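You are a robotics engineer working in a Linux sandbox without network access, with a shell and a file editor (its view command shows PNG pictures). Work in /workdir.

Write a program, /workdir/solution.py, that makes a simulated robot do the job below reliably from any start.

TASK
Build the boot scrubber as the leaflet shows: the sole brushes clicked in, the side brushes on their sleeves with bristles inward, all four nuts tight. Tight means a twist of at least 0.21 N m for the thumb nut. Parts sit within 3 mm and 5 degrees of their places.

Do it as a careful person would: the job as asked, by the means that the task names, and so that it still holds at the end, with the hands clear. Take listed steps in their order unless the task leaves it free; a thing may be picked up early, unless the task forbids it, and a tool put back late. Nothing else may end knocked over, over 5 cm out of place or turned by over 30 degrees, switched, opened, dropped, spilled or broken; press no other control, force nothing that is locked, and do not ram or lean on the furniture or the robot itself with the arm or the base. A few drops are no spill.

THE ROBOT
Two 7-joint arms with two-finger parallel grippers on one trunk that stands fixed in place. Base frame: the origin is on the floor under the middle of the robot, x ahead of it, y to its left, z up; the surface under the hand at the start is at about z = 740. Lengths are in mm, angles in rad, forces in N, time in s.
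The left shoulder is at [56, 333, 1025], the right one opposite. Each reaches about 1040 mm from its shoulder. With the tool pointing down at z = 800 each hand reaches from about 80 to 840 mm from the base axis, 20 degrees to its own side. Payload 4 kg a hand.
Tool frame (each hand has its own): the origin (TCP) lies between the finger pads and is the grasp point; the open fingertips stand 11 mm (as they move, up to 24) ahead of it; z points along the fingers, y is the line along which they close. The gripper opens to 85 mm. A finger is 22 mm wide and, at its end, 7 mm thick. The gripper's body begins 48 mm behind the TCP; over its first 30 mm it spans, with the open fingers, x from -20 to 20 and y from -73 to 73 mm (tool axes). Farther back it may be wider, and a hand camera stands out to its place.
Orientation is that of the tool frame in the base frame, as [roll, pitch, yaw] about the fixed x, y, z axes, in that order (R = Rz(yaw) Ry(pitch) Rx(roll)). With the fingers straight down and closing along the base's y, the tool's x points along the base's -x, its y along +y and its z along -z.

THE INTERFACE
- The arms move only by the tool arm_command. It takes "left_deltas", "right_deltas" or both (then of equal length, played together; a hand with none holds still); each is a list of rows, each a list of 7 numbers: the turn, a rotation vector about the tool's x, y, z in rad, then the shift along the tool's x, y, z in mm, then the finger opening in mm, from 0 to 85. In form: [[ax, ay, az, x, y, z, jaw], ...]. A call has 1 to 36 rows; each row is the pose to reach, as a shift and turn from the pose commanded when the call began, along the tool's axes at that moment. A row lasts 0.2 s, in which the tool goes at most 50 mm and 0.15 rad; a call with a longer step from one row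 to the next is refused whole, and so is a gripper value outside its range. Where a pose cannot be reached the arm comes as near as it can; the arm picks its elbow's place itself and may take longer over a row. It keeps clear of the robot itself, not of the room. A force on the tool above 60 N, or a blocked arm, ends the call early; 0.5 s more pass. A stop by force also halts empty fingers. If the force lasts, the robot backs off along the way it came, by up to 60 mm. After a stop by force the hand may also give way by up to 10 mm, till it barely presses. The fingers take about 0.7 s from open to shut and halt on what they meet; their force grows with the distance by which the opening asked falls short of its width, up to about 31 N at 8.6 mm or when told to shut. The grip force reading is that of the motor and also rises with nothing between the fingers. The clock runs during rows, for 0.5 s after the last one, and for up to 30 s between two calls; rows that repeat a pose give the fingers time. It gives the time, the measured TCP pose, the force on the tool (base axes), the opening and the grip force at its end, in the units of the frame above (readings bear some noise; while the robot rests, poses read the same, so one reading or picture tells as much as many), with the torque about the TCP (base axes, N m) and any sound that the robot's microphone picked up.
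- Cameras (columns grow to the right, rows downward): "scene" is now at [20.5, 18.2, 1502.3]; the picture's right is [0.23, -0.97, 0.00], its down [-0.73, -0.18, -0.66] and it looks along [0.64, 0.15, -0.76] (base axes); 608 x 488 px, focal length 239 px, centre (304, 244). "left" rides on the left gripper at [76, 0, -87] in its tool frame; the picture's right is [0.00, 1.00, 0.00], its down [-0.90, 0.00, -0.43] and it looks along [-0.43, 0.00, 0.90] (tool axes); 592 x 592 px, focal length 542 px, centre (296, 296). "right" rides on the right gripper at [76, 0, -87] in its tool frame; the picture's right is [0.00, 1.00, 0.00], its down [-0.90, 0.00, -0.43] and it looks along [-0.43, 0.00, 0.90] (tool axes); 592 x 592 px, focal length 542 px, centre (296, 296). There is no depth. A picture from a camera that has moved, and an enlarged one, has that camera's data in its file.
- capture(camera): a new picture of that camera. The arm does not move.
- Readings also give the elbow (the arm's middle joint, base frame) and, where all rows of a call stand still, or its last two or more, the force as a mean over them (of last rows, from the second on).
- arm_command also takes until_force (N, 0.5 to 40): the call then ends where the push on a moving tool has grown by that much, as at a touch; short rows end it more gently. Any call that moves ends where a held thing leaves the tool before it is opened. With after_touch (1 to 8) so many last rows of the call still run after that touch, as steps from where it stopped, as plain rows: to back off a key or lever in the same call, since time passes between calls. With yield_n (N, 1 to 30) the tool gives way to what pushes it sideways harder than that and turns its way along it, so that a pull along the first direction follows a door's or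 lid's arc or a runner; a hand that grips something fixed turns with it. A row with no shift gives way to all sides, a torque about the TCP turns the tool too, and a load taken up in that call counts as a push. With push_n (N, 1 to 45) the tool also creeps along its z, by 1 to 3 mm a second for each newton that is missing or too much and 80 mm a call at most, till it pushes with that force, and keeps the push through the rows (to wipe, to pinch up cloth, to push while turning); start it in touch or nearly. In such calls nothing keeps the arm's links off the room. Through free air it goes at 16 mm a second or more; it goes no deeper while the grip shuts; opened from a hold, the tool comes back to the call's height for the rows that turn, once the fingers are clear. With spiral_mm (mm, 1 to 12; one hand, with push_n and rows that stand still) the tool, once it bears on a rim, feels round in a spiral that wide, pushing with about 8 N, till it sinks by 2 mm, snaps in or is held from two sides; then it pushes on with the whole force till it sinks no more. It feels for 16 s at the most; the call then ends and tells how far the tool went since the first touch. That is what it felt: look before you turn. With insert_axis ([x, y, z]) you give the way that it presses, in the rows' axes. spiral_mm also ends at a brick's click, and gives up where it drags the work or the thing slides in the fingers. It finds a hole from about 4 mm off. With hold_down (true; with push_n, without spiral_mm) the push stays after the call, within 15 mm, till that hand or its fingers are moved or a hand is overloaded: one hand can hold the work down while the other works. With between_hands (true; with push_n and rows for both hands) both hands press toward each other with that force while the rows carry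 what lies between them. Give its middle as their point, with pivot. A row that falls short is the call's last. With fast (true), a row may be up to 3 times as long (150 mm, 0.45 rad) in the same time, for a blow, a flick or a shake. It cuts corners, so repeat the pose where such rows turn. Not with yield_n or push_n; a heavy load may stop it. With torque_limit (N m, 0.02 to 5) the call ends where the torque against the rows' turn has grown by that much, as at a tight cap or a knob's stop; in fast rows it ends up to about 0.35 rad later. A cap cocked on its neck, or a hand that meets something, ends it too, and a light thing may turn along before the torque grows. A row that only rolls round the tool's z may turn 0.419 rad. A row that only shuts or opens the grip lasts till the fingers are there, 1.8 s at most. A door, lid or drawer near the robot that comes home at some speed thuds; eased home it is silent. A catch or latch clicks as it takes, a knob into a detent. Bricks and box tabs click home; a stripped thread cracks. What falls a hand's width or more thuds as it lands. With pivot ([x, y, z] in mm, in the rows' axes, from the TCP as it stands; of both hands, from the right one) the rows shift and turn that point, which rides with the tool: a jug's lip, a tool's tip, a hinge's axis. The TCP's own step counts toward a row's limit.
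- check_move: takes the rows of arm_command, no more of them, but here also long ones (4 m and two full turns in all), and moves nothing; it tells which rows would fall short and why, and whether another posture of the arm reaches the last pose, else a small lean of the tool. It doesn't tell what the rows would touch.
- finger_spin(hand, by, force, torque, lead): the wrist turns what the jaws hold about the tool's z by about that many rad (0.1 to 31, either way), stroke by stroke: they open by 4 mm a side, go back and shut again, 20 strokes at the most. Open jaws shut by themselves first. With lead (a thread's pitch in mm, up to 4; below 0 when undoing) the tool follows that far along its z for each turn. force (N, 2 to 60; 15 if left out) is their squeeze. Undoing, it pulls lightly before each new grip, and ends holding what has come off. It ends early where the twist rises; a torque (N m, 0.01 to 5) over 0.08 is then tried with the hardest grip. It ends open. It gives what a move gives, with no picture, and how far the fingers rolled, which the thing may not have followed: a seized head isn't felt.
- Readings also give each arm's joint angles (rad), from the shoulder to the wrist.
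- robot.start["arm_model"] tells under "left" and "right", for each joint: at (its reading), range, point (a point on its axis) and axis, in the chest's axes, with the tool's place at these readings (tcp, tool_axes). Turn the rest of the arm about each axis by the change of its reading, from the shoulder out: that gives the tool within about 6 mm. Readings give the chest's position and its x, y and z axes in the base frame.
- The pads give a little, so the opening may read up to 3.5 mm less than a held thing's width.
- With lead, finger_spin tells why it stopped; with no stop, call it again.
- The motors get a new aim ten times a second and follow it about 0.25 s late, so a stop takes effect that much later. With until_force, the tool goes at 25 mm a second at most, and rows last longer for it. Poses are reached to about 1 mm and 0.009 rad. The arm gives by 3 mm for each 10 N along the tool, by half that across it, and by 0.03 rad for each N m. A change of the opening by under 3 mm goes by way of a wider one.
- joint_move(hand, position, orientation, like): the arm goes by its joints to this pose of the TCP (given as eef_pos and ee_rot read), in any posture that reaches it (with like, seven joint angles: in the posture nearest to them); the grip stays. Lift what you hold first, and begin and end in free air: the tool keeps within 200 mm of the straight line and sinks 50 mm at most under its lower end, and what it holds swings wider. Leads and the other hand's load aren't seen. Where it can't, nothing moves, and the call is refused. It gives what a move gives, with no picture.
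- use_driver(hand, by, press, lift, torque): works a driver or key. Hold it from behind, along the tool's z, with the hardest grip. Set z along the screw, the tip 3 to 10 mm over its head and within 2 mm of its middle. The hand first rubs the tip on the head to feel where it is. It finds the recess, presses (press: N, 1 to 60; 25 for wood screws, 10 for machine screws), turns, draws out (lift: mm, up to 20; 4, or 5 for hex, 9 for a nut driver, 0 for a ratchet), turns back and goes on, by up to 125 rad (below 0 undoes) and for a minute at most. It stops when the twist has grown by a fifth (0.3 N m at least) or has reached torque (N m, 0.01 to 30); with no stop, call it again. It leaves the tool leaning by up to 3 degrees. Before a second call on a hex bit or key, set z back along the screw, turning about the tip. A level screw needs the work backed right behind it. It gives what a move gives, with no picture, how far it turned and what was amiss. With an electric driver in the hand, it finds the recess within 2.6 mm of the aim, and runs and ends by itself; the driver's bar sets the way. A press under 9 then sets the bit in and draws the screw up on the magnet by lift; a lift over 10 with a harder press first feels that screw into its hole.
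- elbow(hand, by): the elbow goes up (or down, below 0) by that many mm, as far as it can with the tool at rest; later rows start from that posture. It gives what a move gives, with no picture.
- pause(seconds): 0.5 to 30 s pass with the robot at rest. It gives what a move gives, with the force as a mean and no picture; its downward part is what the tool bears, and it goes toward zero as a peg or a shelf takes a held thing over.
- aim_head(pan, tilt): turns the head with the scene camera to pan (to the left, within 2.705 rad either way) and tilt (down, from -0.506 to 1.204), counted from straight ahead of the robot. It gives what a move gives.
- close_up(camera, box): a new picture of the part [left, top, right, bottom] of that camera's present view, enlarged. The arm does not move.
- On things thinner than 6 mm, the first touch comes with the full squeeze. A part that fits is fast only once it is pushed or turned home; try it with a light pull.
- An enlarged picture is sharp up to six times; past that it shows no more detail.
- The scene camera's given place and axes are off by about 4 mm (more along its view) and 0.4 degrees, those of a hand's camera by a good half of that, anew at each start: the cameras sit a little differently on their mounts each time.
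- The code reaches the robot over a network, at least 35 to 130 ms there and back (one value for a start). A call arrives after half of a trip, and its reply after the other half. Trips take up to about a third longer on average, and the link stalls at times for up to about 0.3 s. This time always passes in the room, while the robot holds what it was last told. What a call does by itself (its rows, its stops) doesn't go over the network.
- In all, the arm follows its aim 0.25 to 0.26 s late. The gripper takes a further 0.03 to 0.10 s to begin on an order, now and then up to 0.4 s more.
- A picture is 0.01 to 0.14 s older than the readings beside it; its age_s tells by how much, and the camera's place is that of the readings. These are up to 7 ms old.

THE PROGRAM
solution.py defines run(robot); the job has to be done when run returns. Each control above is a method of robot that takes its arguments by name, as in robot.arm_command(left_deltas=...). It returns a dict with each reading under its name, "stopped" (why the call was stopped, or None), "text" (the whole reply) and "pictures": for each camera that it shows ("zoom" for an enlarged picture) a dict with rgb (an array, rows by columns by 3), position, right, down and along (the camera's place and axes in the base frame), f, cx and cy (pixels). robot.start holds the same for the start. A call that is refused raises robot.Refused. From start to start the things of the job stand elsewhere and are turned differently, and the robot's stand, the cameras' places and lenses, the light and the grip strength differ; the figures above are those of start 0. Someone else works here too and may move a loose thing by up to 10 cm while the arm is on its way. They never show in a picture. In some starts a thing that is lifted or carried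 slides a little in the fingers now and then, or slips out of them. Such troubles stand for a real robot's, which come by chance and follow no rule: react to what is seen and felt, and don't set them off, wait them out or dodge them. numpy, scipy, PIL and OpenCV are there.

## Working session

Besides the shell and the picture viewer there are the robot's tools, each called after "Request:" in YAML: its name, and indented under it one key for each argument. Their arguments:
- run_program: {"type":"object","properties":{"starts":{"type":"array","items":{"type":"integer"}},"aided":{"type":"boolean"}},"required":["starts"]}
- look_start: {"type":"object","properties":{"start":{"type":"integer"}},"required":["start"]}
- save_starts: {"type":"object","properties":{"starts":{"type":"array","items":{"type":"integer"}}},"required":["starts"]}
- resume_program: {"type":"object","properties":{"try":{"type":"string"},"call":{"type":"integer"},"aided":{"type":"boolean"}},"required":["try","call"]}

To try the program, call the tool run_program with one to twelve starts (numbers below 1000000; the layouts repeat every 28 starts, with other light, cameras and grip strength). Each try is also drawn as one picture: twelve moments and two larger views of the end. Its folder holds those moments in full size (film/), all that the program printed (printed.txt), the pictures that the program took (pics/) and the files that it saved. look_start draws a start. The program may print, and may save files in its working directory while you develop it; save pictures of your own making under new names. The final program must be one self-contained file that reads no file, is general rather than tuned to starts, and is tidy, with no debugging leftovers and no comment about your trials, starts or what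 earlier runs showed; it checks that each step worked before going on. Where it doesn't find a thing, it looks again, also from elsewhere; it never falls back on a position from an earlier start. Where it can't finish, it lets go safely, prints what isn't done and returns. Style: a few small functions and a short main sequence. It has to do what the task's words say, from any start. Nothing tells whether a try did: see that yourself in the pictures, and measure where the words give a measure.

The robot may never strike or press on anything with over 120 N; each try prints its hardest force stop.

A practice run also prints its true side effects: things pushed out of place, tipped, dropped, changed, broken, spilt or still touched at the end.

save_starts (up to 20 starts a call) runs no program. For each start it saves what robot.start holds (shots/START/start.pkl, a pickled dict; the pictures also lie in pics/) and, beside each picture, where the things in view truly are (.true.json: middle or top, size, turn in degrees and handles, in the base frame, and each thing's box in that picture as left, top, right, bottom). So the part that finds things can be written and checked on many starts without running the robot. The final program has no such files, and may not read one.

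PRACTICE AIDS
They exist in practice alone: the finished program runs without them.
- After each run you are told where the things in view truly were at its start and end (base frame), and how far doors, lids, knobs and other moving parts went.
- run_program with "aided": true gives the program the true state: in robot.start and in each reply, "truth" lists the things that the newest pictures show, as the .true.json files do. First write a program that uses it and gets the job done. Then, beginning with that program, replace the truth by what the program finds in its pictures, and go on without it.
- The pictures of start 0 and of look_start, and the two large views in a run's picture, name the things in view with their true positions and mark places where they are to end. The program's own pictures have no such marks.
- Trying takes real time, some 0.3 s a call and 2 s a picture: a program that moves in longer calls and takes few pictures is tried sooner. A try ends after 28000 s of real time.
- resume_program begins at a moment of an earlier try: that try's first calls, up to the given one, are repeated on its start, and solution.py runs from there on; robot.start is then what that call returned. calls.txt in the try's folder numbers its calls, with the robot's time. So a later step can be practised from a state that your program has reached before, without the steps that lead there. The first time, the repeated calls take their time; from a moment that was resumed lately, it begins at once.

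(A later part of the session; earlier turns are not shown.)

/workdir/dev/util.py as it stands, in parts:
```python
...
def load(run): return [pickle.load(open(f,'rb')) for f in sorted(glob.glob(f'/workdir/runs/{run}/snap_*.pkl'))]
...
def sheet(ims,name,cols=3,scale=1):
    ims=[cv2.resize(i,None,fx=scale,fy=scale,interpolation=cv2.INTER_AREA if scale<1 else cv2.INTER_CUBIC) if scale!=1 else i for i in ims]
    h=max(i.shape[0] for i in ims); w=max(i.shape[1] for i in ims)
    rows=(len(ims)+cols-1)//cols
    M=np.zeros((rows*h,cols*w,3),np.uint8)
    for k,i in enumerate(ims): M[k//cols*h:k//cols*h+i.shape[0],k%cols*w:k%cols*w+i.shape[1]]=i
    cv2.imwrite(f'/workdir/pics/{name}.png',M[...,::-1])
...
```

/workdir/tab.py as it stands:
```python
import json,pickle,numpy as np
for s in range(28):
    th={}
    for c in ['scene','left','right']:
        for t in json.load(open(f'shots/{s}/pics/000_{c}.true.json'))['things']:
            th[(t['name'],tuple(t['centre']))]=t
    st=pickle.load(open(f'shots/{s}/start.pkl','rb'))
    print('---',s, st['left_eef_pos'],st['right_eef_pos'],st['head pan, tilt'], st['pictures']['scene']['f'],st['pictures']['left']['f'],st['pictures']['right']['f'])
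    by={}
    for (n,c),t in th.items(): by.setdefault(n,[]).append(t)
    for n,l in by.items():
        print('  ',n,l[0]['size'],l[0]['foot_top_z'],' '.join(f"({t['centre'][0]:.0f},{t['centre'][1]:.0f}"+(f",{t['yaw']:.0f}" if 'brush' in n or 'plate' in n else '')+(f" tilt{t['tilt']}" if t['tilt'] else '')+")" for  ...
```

```bash
cd /workdir && python tab.py | cut -c1-190; cat shots/13/pics/000_scene.true.json | head -c 3000; cat dev/e3.py dev/lib0.py
```

```text
--- 0 [428.0, 335.2, 1061.6] [374.4, -36.5, 1049.0] [0.234, 0.857] 239.3 541.6 541.6
   scrubber plate [240.0, 210.0, 119.0] [740.0, 859.0] (500,72,-88)
   side brush [190.0, 56.0, 44.0] [740.0, 784.0] (562,-142,-176) (447,-302,0)
   spacer sleeve [20.0, 19.0, 50.0] [740.0, 790.0] (348,174) (665,168) (326,400) (606,222)
   sole brush [120.0, 32.0, 45.0] [740.0, 785.0] (378,351,94) (484,403,-174) (479,537,4)
   thumb nut [30.0, 29.0, 16.0] [740.0, 756.0] (336,4) (684,71) (630,-364) (651,15)
--- 1 [426.7, 171.4, 1080.5] [485.5, -244.4, 1057.7] [-0.183, 0.929] 249.7 541.6 541.6
   scrubber plate [240.0, 210.0, 119.0] [740.0, 859.0] (585,-103,-92)
   side brush [190.0, 56.0, 44.0] [740.0, 784.0] (539,-274,-1) (605,-540,16)
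   spacer sleeve [20.0, 19.0, 50.0] [740.0, 790.0] (436,287) (426,-38) (790,-38) (870,179)
   sole brush [120.0, 32.0, 45.0] [740.0, 785.0] (738,89,-93) (609,99,-43) (454,215,156)
   thumb nut [30.0, 29.0, 16.0] [740.0, 756.0] (750,-271) (667,-401) (615,-390) (758,-336)
--- 2 [532.1, 110.1, 992.5] [449.3, -306.2, 1054.7] [-0.08, 0.963] 247.3 541.6 541.6
   scrubber plate [240.0, 210.0, 119.0] [740.0, 859.0] (436,-158,95)
   side brush [190.0, 56.0, 44.0] [740.0, 784.0] (674,-198,-82) (792,-395,112)
   spacer sleeve [20.0, 19.0, 50.0] [740.0, 790.0] (469,23) (408,136) (567,176) (706,125)
   sole brush [120.0, 32.0, 45.0] [740.0, 785.0] (338,192,105) (478,123,93) (638,23,86)
   thumb nut [30.0, 29.0, 16.0] [740.0, 756.0] (593,-212) (416,-398) (411,-455) (524,-345)
   leaflet [420.0, 193.0, 265.0] [740.0, 1005.0] (848,-41)
--- 3 [510.3, 187.5, 1038.5] [512.9, -180.2, 1030.9] [-0.098, 0.92] 279.5 541.6 541.6
   scrubber plate [240.0, 210.0, 119.0] [740.0, 859.0] (613,-58,107)
   side brush [190.0, 56.0, 44.0] [740.0, 784.0] (444,-276,21) (585,-467,-45)
   spacer sleeve [20.0, 19.0, 50.0] [740.0, 790.0] (410,9) (459,388) (729,136) (631,120)
   sole brush [120.0, 32.0, 45.0] [740.0, 785.0] (473,168,-157) (819,196,-96) (573,207,-96)
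   thumb nut [30.0, 29.0, 16.0] [740.0, 756.0] (653,-283) (823,-368) (626,-347) (400,-414)
   leaflet [420.0, 193.0, 265.0] [740.0, 1005.0] (907,-109)
--- 4 [461.0, 287.8, 1016.0] [530.3, -118.6, 1025.9] [-0.016, 0.857] 285.9 541.6 541.6
   scrubber plate [240.0, 210.0, 119.0] [740.0, 859.0] (688,15,-116)
   side brush [190.0, 56.0, 44.0] [740.0, 784.0] (562,-215,-19) (578,-434,-165)
   spacer sleeve [20.0, 19.0, 50.0] [740.0, 790.0] (619,453) (708,265) (753,218) (547,459)
   sole brush [120.0, 32.0, 45.0] [740.0, 785.0] (617,233,174) (908,209,-171) (491,-19,101)
   thumb nut [30.0, 29.0, 16.0] [740.0, 756.0] (868,-288) (787,-262) (753,-511) (729,-371)
--- 5 [450.5, 393.1, 1038.4] [455.3, -62.4, 1026.0] [0.141, 0.874] 252.7 541.6 541.6
   scrubber plate [240.0, 210.0, 119.0] [740.0, 859.0] (582,107,-7)
   side brush [190.0, 56.0, 44.0] [740.0, 784.0] (786,-133,-84) (579,-249,-158)
   spacer sleeve [20.0, 19.0, 50.0] [740.0, 790.0] (445,550) (750,291) (601,535) (664,267)
   sole brush [120.0, 32.0, 45.0] [740.0, 785.0] (575,332,-60) (783,378,-2) (683,556,114)
   thumb nut [30.0, 29.0, 16.0] [740.0, 756.0] (629,-375) (580,-53) (554,-384) (608,-152)
--- 6 [488.7, 392.7, 1036.0] [536.8, -83.8, 1012.2] [0.216, 0.927] 278.7 541.6 541.6
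   scrubber plate [240.0, 210.0, 119.0] [740.0, 859.0] (609,89,-9)
   side brush [190.0, 56.0, 44.0] [740.0, 784.0] (568,-111,9) (488,-254,-180)
   spacer sleeve [20.0, 19.0, 50.0] [740.0, 790.0] (599,391) (700,478) (596,536) (436,470)
   sole brush [120.0, 32.0, 45.0] [740.0, 785.0] (466,324,-56) (547,289,-90) (670,305,-144)
   thumb nut [30.0, 29.0, 16.0] [740.0, 756.0] (645,-252) (394,-117) (734,-200) (626,-312)
   leaflet [420.0, 193.0, 265.0] [740.0, 1005.0] (891,47)
--- 7 [483.8, 247.8, 1046.3] [454.3, -69.5, 1051.9] [0.113, 1.047] 307.7 541.6 541.6
   scrubber plate [240.0, 210.0, 119.0] [740.0, 859.0] (498,-30,-90)
   side brush [190.0, 56.0, 44.0] [740.0, 784.0] (406,-201,178) (457,-305,-168)
   spacer sleeve [20.0, 19.0, 50.0] [740.0, 790.0] (576,156) (624,223) (320,31) (328,314)
   sole brush [120.0, 32.0, 45.0] [740.0, 785.0] (466,507,-72) (325,165,-87) (690,344,71)
   thumb nut [30.0, 29.0, 16.0] [740.0, 756.0] (708,-75) (660,-251) (595,-277) (375,-414)
--- 8 [469.4, 274.2, 1027.4] [436.7, -144.1, 1075.2] [-0.171, 0.904] 249.9 541.6 541.6
   scrubber plate [240.0, 210.0, 119.0] [740.0, 859.0] (560,-138,-175)
   side brush [190.0, 56.0, 44.0] [740.0, 784.0] (548,-479,-17) (783,-276,109)
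   spacer sleeve [20.0, 19.0, 50.0] [748.0, 798.0] (589,340) (659,142) (477,234) (654,196)
   sole brush [120.0, 32.0, 45.0] [740.0, 785.0] (529,152,-174) (771,25,-140) (755,364,-39)
   thumb nut [30.0, 29.0, 16.0] [740.0, 756.0] (595,-301) (742,-473) (760,-69) (485,-305)
--- 9 [447.9, 396.8, 1112.1] [368.9, -73.3, 1141.3] [0.038, 1.056] 298.7 541.6 541.6
   scrubber plate [240.0, 210.0, 119.0] [740.0, 859.0] (530,34,-94)
   side brush [190.0, 56.0, 44.0] [740.0, 784.0] (734,-480,-176) (500,-417,135)
   spacer sleeve [20.0, 19.0, 50.0] [740.0, 790.0] (625,203) (554,263) (626,269) (595,412)
   sole brush [120.0, 32.0, 45.0] [740.0, 785.0] (366,29,-101) (515,561,11) (462,250,134)
   thumb nut [30.0, 29.0, 16.0] [740.0, 756.0] (682,-107) (430,-189) (703,17) (521,-264)
--- 10 [442.4, 316.0, 1068.7] [447.6, -105.2, 1053.5] [0.099, 0.923] 248.7 541.6 541.6
   scrubber plate [240.0, 210.0, 119.0] [740.0, 859.0] (548,70,-90)
   side brush [190.0, 56.0, 44.0] [740.0, 784.0] (559,-167,11) (610,-416,-68)
   spacer sleeve [20.0, 19.0, 50.0] [740.0, 790.0] (427,307) (522,325) (696,586) (508,226)
   sole brush [120.0, 32.0, 45.0] [740.0, 785.0] (514,569,-6) (709,295,53) (825,387,116)
   thumb nut [30.0, 29.0, 16.0] [740.0, 756.0] (757,-266) (735,-146) (467,-275) (403,-378)
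--- 11 [491.3, 232.2, 1045.4] [476.5, -261.6, 1071.8] [-0.182, 0.785] 292.2 541.6 541.6
   scrubber plate [240.0, 210.0, 119.0] [740.0, 859.0] (593,-144,95)
   side brush [190.0, 56.0, 44.0] [740.0, 784.0] (762,-93,-93) (523,-519,52)
   spacer sleeve [20.0, 19.0, 50.0] [740.0, 790.0] (480,26) (777,204) (621,37) (457,192)
   sole brush [120.0, 32.0, 45.0] [740.0, 785.0] (649,146,49) (536,160,71) (572,320,-3)
   thumb nut [30.0, 29.0, 16.0] [740.0, 756.0] (428,-230) (554,-360) (458,-310) (897,-475)
--- 12 [458.7, 291.6, 1052.3] [500.9, -211.3, 1037.4] [0.072, 0.831] 253.1 541.6 541.6
   scrubber plate [240.0, 210.0, 119.0] [740.0, 859.0] (625,22,-110)
   side brush [190.0, 56.0, 44.0] [740.0, 784.0] (406,-170,-97) (532,-381,-95)
   spacer sleeve [20.0, 19.0, 50.0] [740.0, 790.0] (407,111) (586,345) (387,495) (454,212)
   sole brush [120.0, 32.0, 45.0] [740.0, 785.0] (396,300,-133) (690,438,96) (705,272,104)
   thumb nut [30.0, 29.0, 16.0] [740.0, 756.0] (751,-178) (439,-358) (767,-314) (653,-260)
--- 13 [466.1, 455.0, 1082.6] [536.9, -81.9, 1013.7] [0.101, 0.944] 236.2 541.6 541.6
   scrubber plate [240.0, 210.0, 119.0] [740.0, 859.0] (487,53,-92)
   side brush [190.0, 56.0, 44.0] [740.0, 784.0] (492,-150,171) (519,-352,70)
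   spacer sleeve [20.0, 19.0, 50.0] [740.0, 790.0] (456,395) (483,525 tilt90) (701,364) (381,523)
   sole brush [120.0, 32.0, 45.0] [740.0, 785.0] (467,293,-117) (664,301,-174) (693,110,-54)
   thumb nut [30.0, 29.0, 16.0] [740.0, 756.0] (729,-205) (740,-126) (734,-63) (646,-117)
   leaflet [420.0, 193.0, 265.0] [740.0, 1005.0] (907,92)
--- 14 [509.3, 189.6, 983.1] [485.6, -244.3, 1041.7] [-0.094, 0.866] 297.5 541.6 541.6
   scrubber plate [240.0, 210.0, 119.0] [740.0, 859.0] (493,-87,-20)
   side brush [190.0, 56.0, 44.0] [740.0, 784.0] (544,-275,-3) (498,-423,-92)
   spacer sleeve [20.0, 19.0, 50.0] [740.0, 790.0] (754,219) (444,224) (454,157) (869,187)
   sole brush [120.0, 32.0, 45.0] [740.0, 785.0] (505,385,157) (516,189,75) (713,77,128)
   thumb nut [30.0, 29.0, 16.0] [740.0, 756.0] (703,-95) (601,-432) (708,-300) (799,-375)
--- 15 [424.9, 339.3, 1125.6] [449.6, -96.3, 1062.9] [0.061, 0.909] 267.2 541.6 541.6
   scrubber plate [240.0, 210.0, 119.0] [740.0, 859.0] (611,36,-91)
   side brush [190.0, 56.0, 44.0] [740.0, 784.0] (534,-165,5) (777,-395,104)
   spacer sleeve [20.0, 19.0, 50.0] [740.0, 790.0] (465,488) (455,312) (522,500) (627,505)
   sole brush [120.0, 32.0, 45.0] [740.0, 785.0] (695,211,-164) (553,245,73) (440,150,-83)
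   thumb nut [30.0, 29.0, 16.0] [740.0, 756.0] (821,-233) (739,-130) (554,-345) (748,-251)
--- 16 [518.3, 163.4, 1001.8] [496.0, -222.5, 1033.1] [-0.059, 0.906] 237.0 541.6 541.6
   scrubber plate [240.0, 210.0, 119.0] [740.0, 859.0] (501,-111,114)
   side brush [190.0, 56.0, 44.0] [740.0, 784.0] (547,-356,-9) (467,-456,-180)
   spacer sleeve [20.0, 19.0, 50.0] [740.0, 790.0] (714,33) (407,93) (616,80) (405,184)
   sole brush [120.0, 32.0, 45.0] [740.0, 785.0] (510,148,104) (733,-45,-14) (499,387,-123)
   thumb nut [30.0, 29.0, 16.0] [740.0, 756.0] (576,-536) (730,-177) (681,-289)
--- 17 [373.6, 268.7, 1143.7] [359.9, -109.6, 1143.8] [0.047, 1.037] 251.2 541.6 541.6
   scrubber plate [240.0, 210.0, 119.0] [740.0, 859.0] (548,20,-90)
   side brush [190.0, 56.0, 44.0] [740.0, 784.0] (526,-193,-169) (546,-305,177)
   spacer sleeve [20.0, 19.0, 50.0] [740.0, 790.0] (393,44) (554,521) (711,349) (515,557)
   sole brush [120.0, 32.0, 45.0] [740.0, 785.0] (462,241,36) (660,259,-15) (833,372,168)
   thumb nut [30.0, 29.0, 16.0] [740.0, 756.0] (470,-441) (677,-431) (547,-442) (551,-387)
--- 18 [530.4, 295.3, 1041.8] [422.8, -180.4, 1075.2] [-0.164, 0.951] 280.9 541.6 541.6
   scrubber plate [240.0, 210.0, 119.0] [740.0, 859.0] (548,-80,-90)
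   side brush [190.0, 56.0, 44.0] [740.0, 784.0] (567,-324,-37) (499,-570,-168)
   spacer sleeve [20.0, 19.0, 50.0] [740.0, 790.0] (358,78) (392,240) (726,297) (508,374 tilt90)
   sole brush [120.0, 32.0, 45.0] [740.0, 785.0] (613,168,3) (393,-97,98) (834,268,-103)
   thumb nut [30.0, 29.0, 16.0] [740.0, 756.0] (655,-442) (741,-61) (561,-461) (724,-137)
--- 19 [489.4, 236.4, 1061.9] [477.7, -259.3, 1077.3] [-0.284, 0.913] 253.8 541.6 541.6
   scrubber plate [240.0, 210.0, 119.0] [740.0, 859.0] (643,-93,-87)
   side brush [190.0, 56.0, 44.0] [740.0, 784.0] (609,-310,-179) (563,-495,-96)
   spacer sleeve [20.0, 19.0, 50.0] [740.0, 790.0] (694,154) (817,-12) (481,194) (651,229)
   sole brush [120.0, 32.0, 45.0] [740.0, 785.0] (594,134,-136) (784,207,92) (469,50,-92)
   thumb nut [30.0, 29.0, 16.0] [740.0, 756.0] (724,-563) (809,-144) (747,-280) (768,-353)
--- 20 [426.4, 337.5, 1077.4] [530.2, -119.0, 991.7] [-0.077, 0.902] 230.4 541.6 541.6
   scrubber plate [240.0, 210.0, 119.0] [740.0, 859.0] (527,-45,-3)
   side brush [190.0, 56.0, 44.0] [740.0, 784.0] (507,-331,7) (514,-500,76)
   spacer sleeve [20.0, 19.0, 50.0] [748.0, 798.0] (591,307) (709,102) (458,402) (520,307)
   sole brush [120.0, 32.0, 45.0] [740.0, 785.0] (474,186,126) (746,233,-82) (699,411,157)
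   thumb nut [30.0, 29.0, 16.0] [740.0, 756.0] (846,-387) (758,-98) (707,-154) (747,-340)
   leaflet [420.0, 193.0, 265.0] [740.0, 1005.0] (912,-33)
--- 21 [436.1, 324.2, 1106.8] [361.3, -104.8, 1143.8] [0.051, 1.023] 263.6 541.6 541.6
   scrubber plate [240.0, 210.0, 119.0] [740.0, 859.0] (574,6,-92)
   side brush [190.0, 56.0, 44.0] [740.0, 784.0] (361,-140,85) (521,-359,12)
   spacer sleeve [20.0, 19.0, 50.0] [740.0, 790.0] (444,313) (446,477 tilt90) (496,216) (385,471)
   sole brush [120.0, 32.0, 45.0] [740.0, 785.0] (624,245,45) (408,159,-96) (753,-37,-81)
   thumb nut [30.0, 29.0, 16.0] [740.0, 756.0] (565,-163) (505,-156) (876,-252) (695,-166)
--- 22 [502.0, 208.4, 1026.3] [481.9, -251.5, 1059.7] [-0.04, 0.794] 249.9 541.6 541.6
   scrubber plate [240.0, 210.0, 119.0] [740.0, 859.0] (704,-24,176)
   side brush [190.0, 56.0, 44.0] [740.0, 784.0] (475,-108,116) (532,-363,166)
   spacer sleeve [20.0, 19.0, 50.0] [740.0, 790.0] (433,169) (560,141) (660,225) (631,147)
   sole brush [120.0, 32.0, 45.0] [740.0, 785.0] (792,412,-59) (509,238,65) (754,233,60)
   thumb nut [30.0, 29.0, 16.0] [740.0, 756.0] (489,68) (646,-221) (749,-518) (631,-451)
--- 23 [489.6, 236.3, 1029.7] [439.5, -135.4, 1061.4] [-0.079, 0.956] 228.8 541.6 541.6
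   scrubber plate [240.0, 210.0, 119.0] [740.0, 859.0] (555,-63,94)
   side brush [190.0, 56.0, 44.0] [740.0, 784.0] (517,-269,2) (473,-447,103)
   spacer sleeve [20.0, 19.0, 50.0] [740.0, 790.0] (513,112) (556,365) (404,-64) (673,111)
   sole brush [120.0, 32.0, 45.0] [740.0, 785.0] (591,170,-75) (703,224,-32) (381,298,106)
   thumb nut [30.0, 29.0, 16.0] [740.0, 756.0] (701,-435) (712,-275) (756,-99) (726,-335)
--- 24 [489.5, 235.9, 1001.6] [516.5, -168.7, 1041.8] [0.117, 0.965] 243.4 541.6 541.6
   scrubber plate [240.0, 210.0, 119.0] [740.0, 859.0] (599,-1,99)
   side brush [190.0, 56.0, 44.0] [740.0, 784.0] (371,-143,-110) (470,-304,-177)
   spacer sleeve [20.0, 19.0, 50.0] [740.0, 759.0] (378,479 tilt90) (526,172) (333,259) (614,224)
   sole brush [120.0, 32.0, 45.0] [740.0, 785.0] (476,505,143) (432,316,141) (370,165,-150)
   thumb nut [30.0, 29.0, 16.0] [740.0, 756.0] (344,51) (604,-186) (556,-393) (636,-348)
   leaflet [420.0, 193.0, 265.0] [740.0, 1005.0] (859,83)
--- 25 [503.0, 559.6, 1001.4] [537.9, -77.6, 993.4] [0.033, 0.941] 226.6 541.6 541.6
   scrubber plate [240.0, 210.0, 119.0] [740.0, 859.0] (628,67,-33)
   side brush [190.0, 56.0, 44.0] [740.0, 784.0] (549,-155,-172) (455,-329,-68)
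   spacer sleeve [20.0, 19.0, 50.0] [740.0, 790.0] (376,455) (542,329) (625,369) (428,540)
   sole brush [120.0, 32.0, 45.0] [740.0, 785.0] (420,292,87) (639,264,4) (767,422,-137)
   thumb nut [30.0, 29.0, 16.0] [740.0, 756.0] (567,-248) (751,-135) (667,-282) (707,-203)
   leaflet [420.0, 193.0, 265.0] [740.0, 1005.0] (918,13)
--- 26 [506.5, 196.8, 993.9] [436.7, -144.7, 1067.6] [-0.059, 0.887] 271.5 541.6 541.6
   scrubber plate [240.0, 210.0, 119.0] [740.0, 859.0] (707,-83,-169)
   side brush [190.0, 56.0, 44.0] [740.0, 784.0] (680,-276,0) (536,-437,125)
   spacer sleeve [20.0, 19.0, 50.0] [740.0, 790.0] (485,22) (611,458) (588,277) (481,346 tilt90)
   sole brush [120.0, 32.0, 45.0] [740.0, 785.0] (551,174,-117) (509,-85,58) (679,123,146)
   thumb nut [30.0, 29.0, 16.0] [740.0, 756.0] (744,-411) (855,-315) (652,-397)
--- 27 [460.6, 455.9, 1041.4] [373.9, -40.0, 1069.3] [0.021, 0.974] 315.4 541.6 541.6
   scrubber plate [240.0, 210.0, 119.0] [740.0, 859.0] (496,49,-5)
   side brush [190.0, 56.0, 44.0] [740.0, 784.0] (469,-187,93) (475,-392,30)
   spacer sleeve [20.0, 19.0, 50.0] [740.0, 790.0] (468,311) (322,463) (333,361) (478,228)
   sole brush [120.0, 32.0, 45.0] [740.0, 785.0] (370,278,-13) (718,320,-178) (530,531,165)
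   thumb nut [30.0, 29.0, 16.0] [740.0, 756.0] (734,113) (675,-21) (661,-239) (759,-375)
{"time_s": 0.0, "things": [{"name": "scrubber plate", "centre": [487.0, 53.0, 799.0], "size": [240.0, 210.0, 119.0], "yaw": -92.0, "tilt": 0, "foot_top_z": [740.0, 859.0], "box": [264, 224, 336, 290]}, {"name": "side brush", "centre": [492.0, -150.0, 762.0], "size": [190.0, 56.0, 44.0], "yaw": 171.0, "tilt": 0, "foot_top_z": [740.0, 784.0], "box": [345, 237, 367, 287]}, {"name": "side brush", "centre": [519.0, -352.0, 762.0], "size": [190.0, 56.0, 44.0], "yaw": 70.0, "tilt": 0, "foot_top_z": [740.0, 784.0], "box": [386, 242, 444, 273]}, {"name": "spacer sleeve", "centre": [456.0, 395.0, 765.0], "size": [20.0, 19.0, 50.0], "yaw": -101.0, "tilt": 0, "foot_top_z": [740.0, 790.0], "box": [204, 251, 214, 263]}, {"name": "spacer sleeve", "centre": [483.0, 525.0, 750.0], "size": [20.0, 19.0, 50.0], "yaw": 177.0, "tilt": 90, "foot_top_z": [740.0, 759.0], "box": [172, 247, 187, 254]}, {"name": "spacer sleeve", "centre": [701.0, 364.0, 765.0], "size": [20.0, 19.0, 50.0], "yaw": 141.0, "tilt": 0, "foot_top_z": [740.0, 790.0], "box": [231, 204, 238, 215]}, {"name": "spacer sleeve", "centre": [381.0, 523.0, 765.0], "size": [20.0, 19.0, 50.0], "yaw": 53.0, "tilt": 0, "foot_top_z": [740.0, 790.0], "box": [160, 266, 172, 278]}, {"name": "sole brush", "centre": [467.0, 293.0, 762.0], "size": [120.0, 32.0, 45.0], "yaw": -117.0, "tilt": 0, "foot_top_z": [740.0, 785.0], "box": [222, 246, 253, 271]}, {"name": "sole brush", "centre": [664.0, 301.0, 762.0], "size": [120.0, 32.0, 45.0], "yaw": -174.0, "tilt": 0, "foot_top_z": [740.0, 785.0], "box": [242, 205, 254, 232]}, {"name": "sole brush", "centre": [693.0, 110.0, 762.0], "size": [120.0, 32.0, 45.0], "yaw": -54.0, "tilt": 0, "foot_top_z": [740.0, 785.0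], "box": [279, 206, 308, 227]}, {"name": "thumb nut", "centre": [729.0, -205.0, 748.0], "size": [30.0, 29.0, 16.0], "yaw": -38.0, "tilt": 0, "foot_top_z": [740.0, 756.0], "box": [364, 214, 372, 220]}, {"name": "thumb nut", "centre": [740.0, -126.0, 748.0], "size": [30.0, 29.0, 16.0], "yaw": 39.0, "tilt": 0, "foot_top_z": [740.0, 756.0], "box": [346, 210, 353, 217]}, {"name": "thumb nut", "centre": [734.0, -63.0, 748.0], "size": [30.0, 29.0, 16.0], "yaw": -60.0, "tilt": 0, "foot_top_z": [740.0, 756.0], "box": [331, 210, 338, 217]}, {"name": "thumb nut", "centre": [646.0, -117.0, 748.0], "size": [30.0, 29.0, 16.0], "yaw": -23.0, "tilt": 0, "foot_top_z": [740.0, 756.0], "box": [344, 227, 352, 234]}, {"name": "leaflet", "centre": [907.0, 92.0, 873.0], "size": [420.0, 193.0, 265.0], "yaw": -94.0, "tilt": 0, "foot_top_z": [740.0, 1005.0], "box": [255, 122, 349, 205]}]}def brief(a,tag=''):
    r=a.st['r']; n=a.name
    print(tag,'t',r['clock'],'p',r[n+'_eef_pos'],'rot',r[n+'_ee_rot'],'F',r[n+'_contact_force'],'T',r[n+'_torque'],'w',r[n+'_width'],r[n+'_finger_force'],
          [l[:230] for l in r['text'].split('\n') if not l.startswith(('left_','right_','left j','right j','clock','chest','head'))])
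def run(robot):
    st={'r':robot.start}
    L,Rr=Arm(robot,'left',st),Arm(robot,'right',st)
    Rr.go([380,-300,1050],-0.5)
    a=np.radians(-88.7); P=lambda x,y,z: np.array([499.9,71.85,z])+Rz(a)@[x,y,0]
    def exact(A,p,phi,**k):
        A.go(p,phi,**k); st['r']=robot.pause(seconds=0.5); A.go(p,phi); st['r']=robot.pause(seconds=0.5)
    def truth(name,near):
        t=[t for t in robot.capture(camera='scene')['truth']+robot.capture(camera='left')['truth']+robot.capture(camera='right')['truth'] if t['name']==name]
        t=min(t,key=lambda t:np.hypot(t['centre'][0]-near[0],t['centre'][1]-near[1])); print(t); return t['centre']
    for (x,y),(u,v),ph in [((606,222),(92,66),0.5),((348,174),(92,-66),1.0)]:
        L.go([x,y,950],ph,jaw=40); x,y,_=truth('spacer sleeve',(x,y)); exact(L,[x,y,800],ph)
        L.grip(0); L.go([x,y,940],ph)
        L.go(P(u,v,940),ph); exact(L,P(u,v,924),ph)
        L.go(P(u,v,895),ph,step=4,until_force=4); brief(L,'ins')
        for z in (850,835,828,822,816,810):
            L.go(P(u,v,z),ph,step=5,until_force=8); brief(L,'ins2')
        L.grip(40); L.go(P(u,v,950),ph)
    L.go([400,400,1000],0.5)
    # side brush at (447,-302), bristles toward +y
    ph=-np.pi
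    Rr.go([447,-302,900],ph,jaw=80); truth('side brush',(447,-302)); exact(Rr,[447,-302,785],ph)
    Rr.grip(0); brief(Rr,'grip')
    Rr.go([447,-302,930],ph); ph=a+np.pi/2-np.pi
    Rr.go(P(78,0,930),ph); exact(Rr,P(78,0,910),ph); brief(Rr,'over'); snap(robot,st,'right','side_over'); snap(robot,st,'scene','side_over',[280,220,380,320])
    Rr.go(P(78,0,890),ph,step=3,until_force=4); brief(Rr,'ins'); snap(robot,st,'right','side_in')
    Rr.go(P(78,0,838),ph,step=5,until_force=6); brief(Rr,'ins'); snap(robot,st,'right','side_low')
    Rr.grip(66); brief(Rr,'open'); Rr.go(P(78,0,950),ph)
    for (x,y),(u,v),err in [((651,15),(92,-66),0),((684,71),(92,66),1.5)]:
        ph=-2.5
        Rr.go([x,y,950],ph,jaw=45); x,y,_=truth('thumb nut',(x,y)); exact(Rr,[x,y,767],ph); snap(robot,st,'right','nut_pre')
        Rr.grip(0); brief(Rr,'grip'); Rr.go([x,y,910],ph); Rr.go(P(u,v,910),ph); exact(Rr,P(u+err,v,892),ph); brief(Rr,'over'); snap(robot,st,'right','nut_over')
        Rr.go(P(u+err,v,872),ph,step=1.5,until_force=3); brief(Rr,'touch'); snap(robot,st,'right','nut_on')
        if err:
            Rr.cmd([[0,0,0,0,0,0,0]]*3,push_n=6,spiral_mm=4); brief(Rr,'spiral')
        for k in range(6):
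            st['r']=robot.finger_spin(hand='right',by=6.3 if k==0 else 31,lead=1.25,torque=0.3); brief(Rr,'spin')
            if k==0: snap(robot,st,'right','nut_spun')
            if 'twist' in st['r']['text'] or 'tight' in st['r']['text']: break
        Rr.jaw=45
        y=Rr.R[:,1]; Rr.phi=np.arctan2(-y[0],y[1])%(2*np.pi)-2*np.pi; print(Rr.phi,Rr.get('joint angles'))
        snap(robot,st,'right','nut_done')
        Rr.go(P(u,v,950),Rr.phi); truth('thumb nut',P(u,v,0))
    Rr.go([380,-300,1050],-0.5)
    ph=np.pi
    L.go(P(-92,-66,950),ph,jaw=30); exact(L,P(-92,-66,800),ph); L.grip(0); brief(L,'post')
    L.go(P(-92,-66,800)+[0,70,0],ph,step=5); brief(L,'drag')
    L.grip(30); L.go(L.pos+[0,0,150],ph)
import numpy as np, cv2, pickle
from scipy.spatial.transform import Rotation as Rot
R0=np.diag([-1.,1,-1])
def Rz(a): return Rot.from_rotvec([0,0,a]).as_matrix()
def Ry(a): return Rot.from_rotvec([0,a,0]).as_matrix()
def down(phi,lean=0): return Rz(phi)@R0@Ry(lean)
class Arm:
    def __init__(s,robot,name,st):
        s.robot=robot; s.name=name; s.st=st; s.jaw=85; s.phi=0
    @property
    def pos(s): return np.array(s.st['r'][s.name+'_eef_pos'],float)
    @property
    def R(s): return Rot.from_euler('xyz',s.st['r'][s.name+'_ee_rot']).as_matrix()
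    def get(s,k): return s.st['r'][s.name+'_'+k]
    def cmd(s,rows,**kw):
        r=s.robot.arm_command(**{s.name+'_deltas':[list(map(float,x)) for x in rows]},**kw); s.st['r']=r
        return r
    def rows(s,pos,phi,lean=0,jaw=None,step=45):
        if jaw is not None: s.jaw=jaw
        p0,Rc=s.pos,s.R
        pos=np.array(pos,float)
        y=Rc[:,1]; ph0=np.arctan2(-y[0],y[1]); ph0+=2*np.pi*np.round((s.phi-ph0)/(2*np.pi))
        E=Rot.from_matrix(down(ph0).T@Rc).as_rotvec()
        T=np.array([0,lean,0.])
        n=int(max(1,np.ceil(np.linalg.norm(pos-p0)/step),np.ceil(np.hypot(phi-ph0,np.linalg.norm(T-E))/0.135)))
        out=[]
        for i in range(1,n+1):
            t=i/n
            R=down(ph0+t*(phi-ph0))@Rot.from_rotvec(E+t*(T-E)).as_matrix()
            out.append([*Rot.from_matrix(Rc.T@R).as_rotvec(),*(Rc.T@(pos-p0)*t),s.jaw])
        return out,ph0
    def go(s,pos,phi=None,lean=0,jaw=None,step=45,**kw):
        if phi is None: phi=s.phi
        while True:
            rows,ph0=s.rows(pos,phi,lean,jaw,step)
            n=len(rows)
            if n<=20:
                r=s.cmd(rows,**kw); s.phi=phi; return r
            r=s.cmd(rows[:20],**kw); s.phi=ph0+(phi-ph0)*20/n
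            if r['stopped']: return r
    def grip(s,jaw):
        s.jaw=jaw; return s.cmd([[0,0,0,0,0,0,jaw]])
    def show(s,tag=''):
        r=s.st['r']; n=s.name
        print(tag,'t',r['clock'],'p',r[n+'_eef_pos'],'rot',r[n+'_ee_rot'],'F',r[n+'_contact_force'],'T',r[n+'_torque'],'w',r[n+'_width'],r[n+'_finger_force'],'q',r[n+'_joint angles'],'stop',r['stopped'],
          [l for l in r['text'].split('\n') if not l.startswith(('left_','right_','clock','chest','head'))])
LOG=[]
def snap(robot,st,cam,tag,box=None):
    r=robot.capture(camera=cam) if box is None else robot.close_up(camera=cam,box=box)
    p=r['pictures'][cam if box is None else 'zoom']
    LOG.append(dict(tag=tag,cam=cam,pic=p,read={k:v for k,v in st['r'].items() if k!='pictures'},truth=r.get('truth')))
    pickle.dump(LOG[-1],open(f'snap_{len(LOG):03d}_{tag}.pkl','wb'))
    return p
```

View /workdir/start0/pics/000_scene.png

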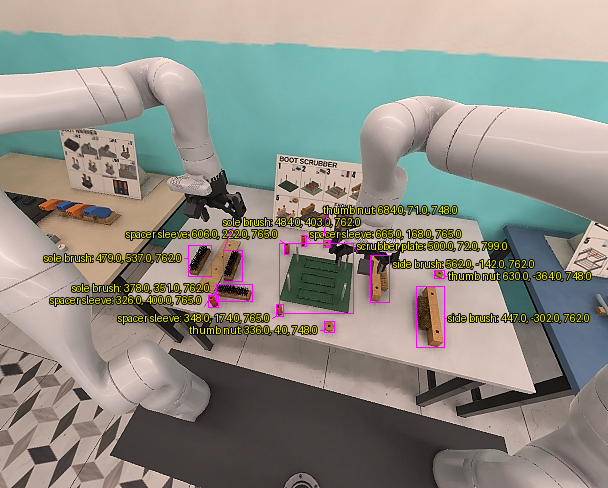

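```bash
cd /workdir/dev && cat > t.py <<'E'
from util import *
ims=[]
for st in (13,20,26):
    S=load(f'008_start{st}')
    ims+=[s['pic']['rgb'] for s in S if s['tag']=='zoom']
    print(st,[(s['tag'],s['cam'][0]) for s in S])
sheet(ims,'a',3)
S=load('008_start26')
sheet([s['pic']['rgb'] for s in S if s['tag'] in('part','cal')],'b',5,0.66)
E
python t.py
```

```text
13 [('scene', 's'), ('zoom', 's'), ('zoom', 's'), ('zoom', 's'), ('cal', 'l'), ('cal', 'l'), ('cal', 'l'), ('cal', 'l'), ('part', 'l'), ('part', 'l'), ('part', 'l'), ('part', 'l'), ('part', 'l'), ('part', 'l'), ('cal', 'r'), ('cal', 'r'), ('cal', 'r'), ('cal', 'r'), ('part', 'r'), ('part', 'r')]
20 [('scene', 's'), ('zoom', 's'), ('zoom', 's'), ('zoom', 's'), ('cal', 'l'), ('cal', 'l'), ('cal', 'l'), ('cal', 'l'), ('part', 'l'), ('part', 'l'), ('part', 'l'), ('part', 'l'), ('part', 'l'), ('part', 'l'), ('cal', 'r'), ('cal', 'r'), ('cal', 'r'), ('cal', 'r'), ('part', 'r'), ('part', 'r')]
26 [('scene', 's'), ('zoom', 's'), ('zoom', 's'), ('zoom', 's'), ('cal', 'l'), ('cal', 'l'), ('cal', 'l'), ('cal', 'l'), ('part', 'l'), ('part', 'l'), ('part', 'l'), ('part', 'l'), ('part', 'l'), ('part', 'l'), ('cal', 'r'), ('cal', 'r'), ('cal', 'r'), ('cal', 'r'), ('part', 'r'), ('part', 'r')]
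```

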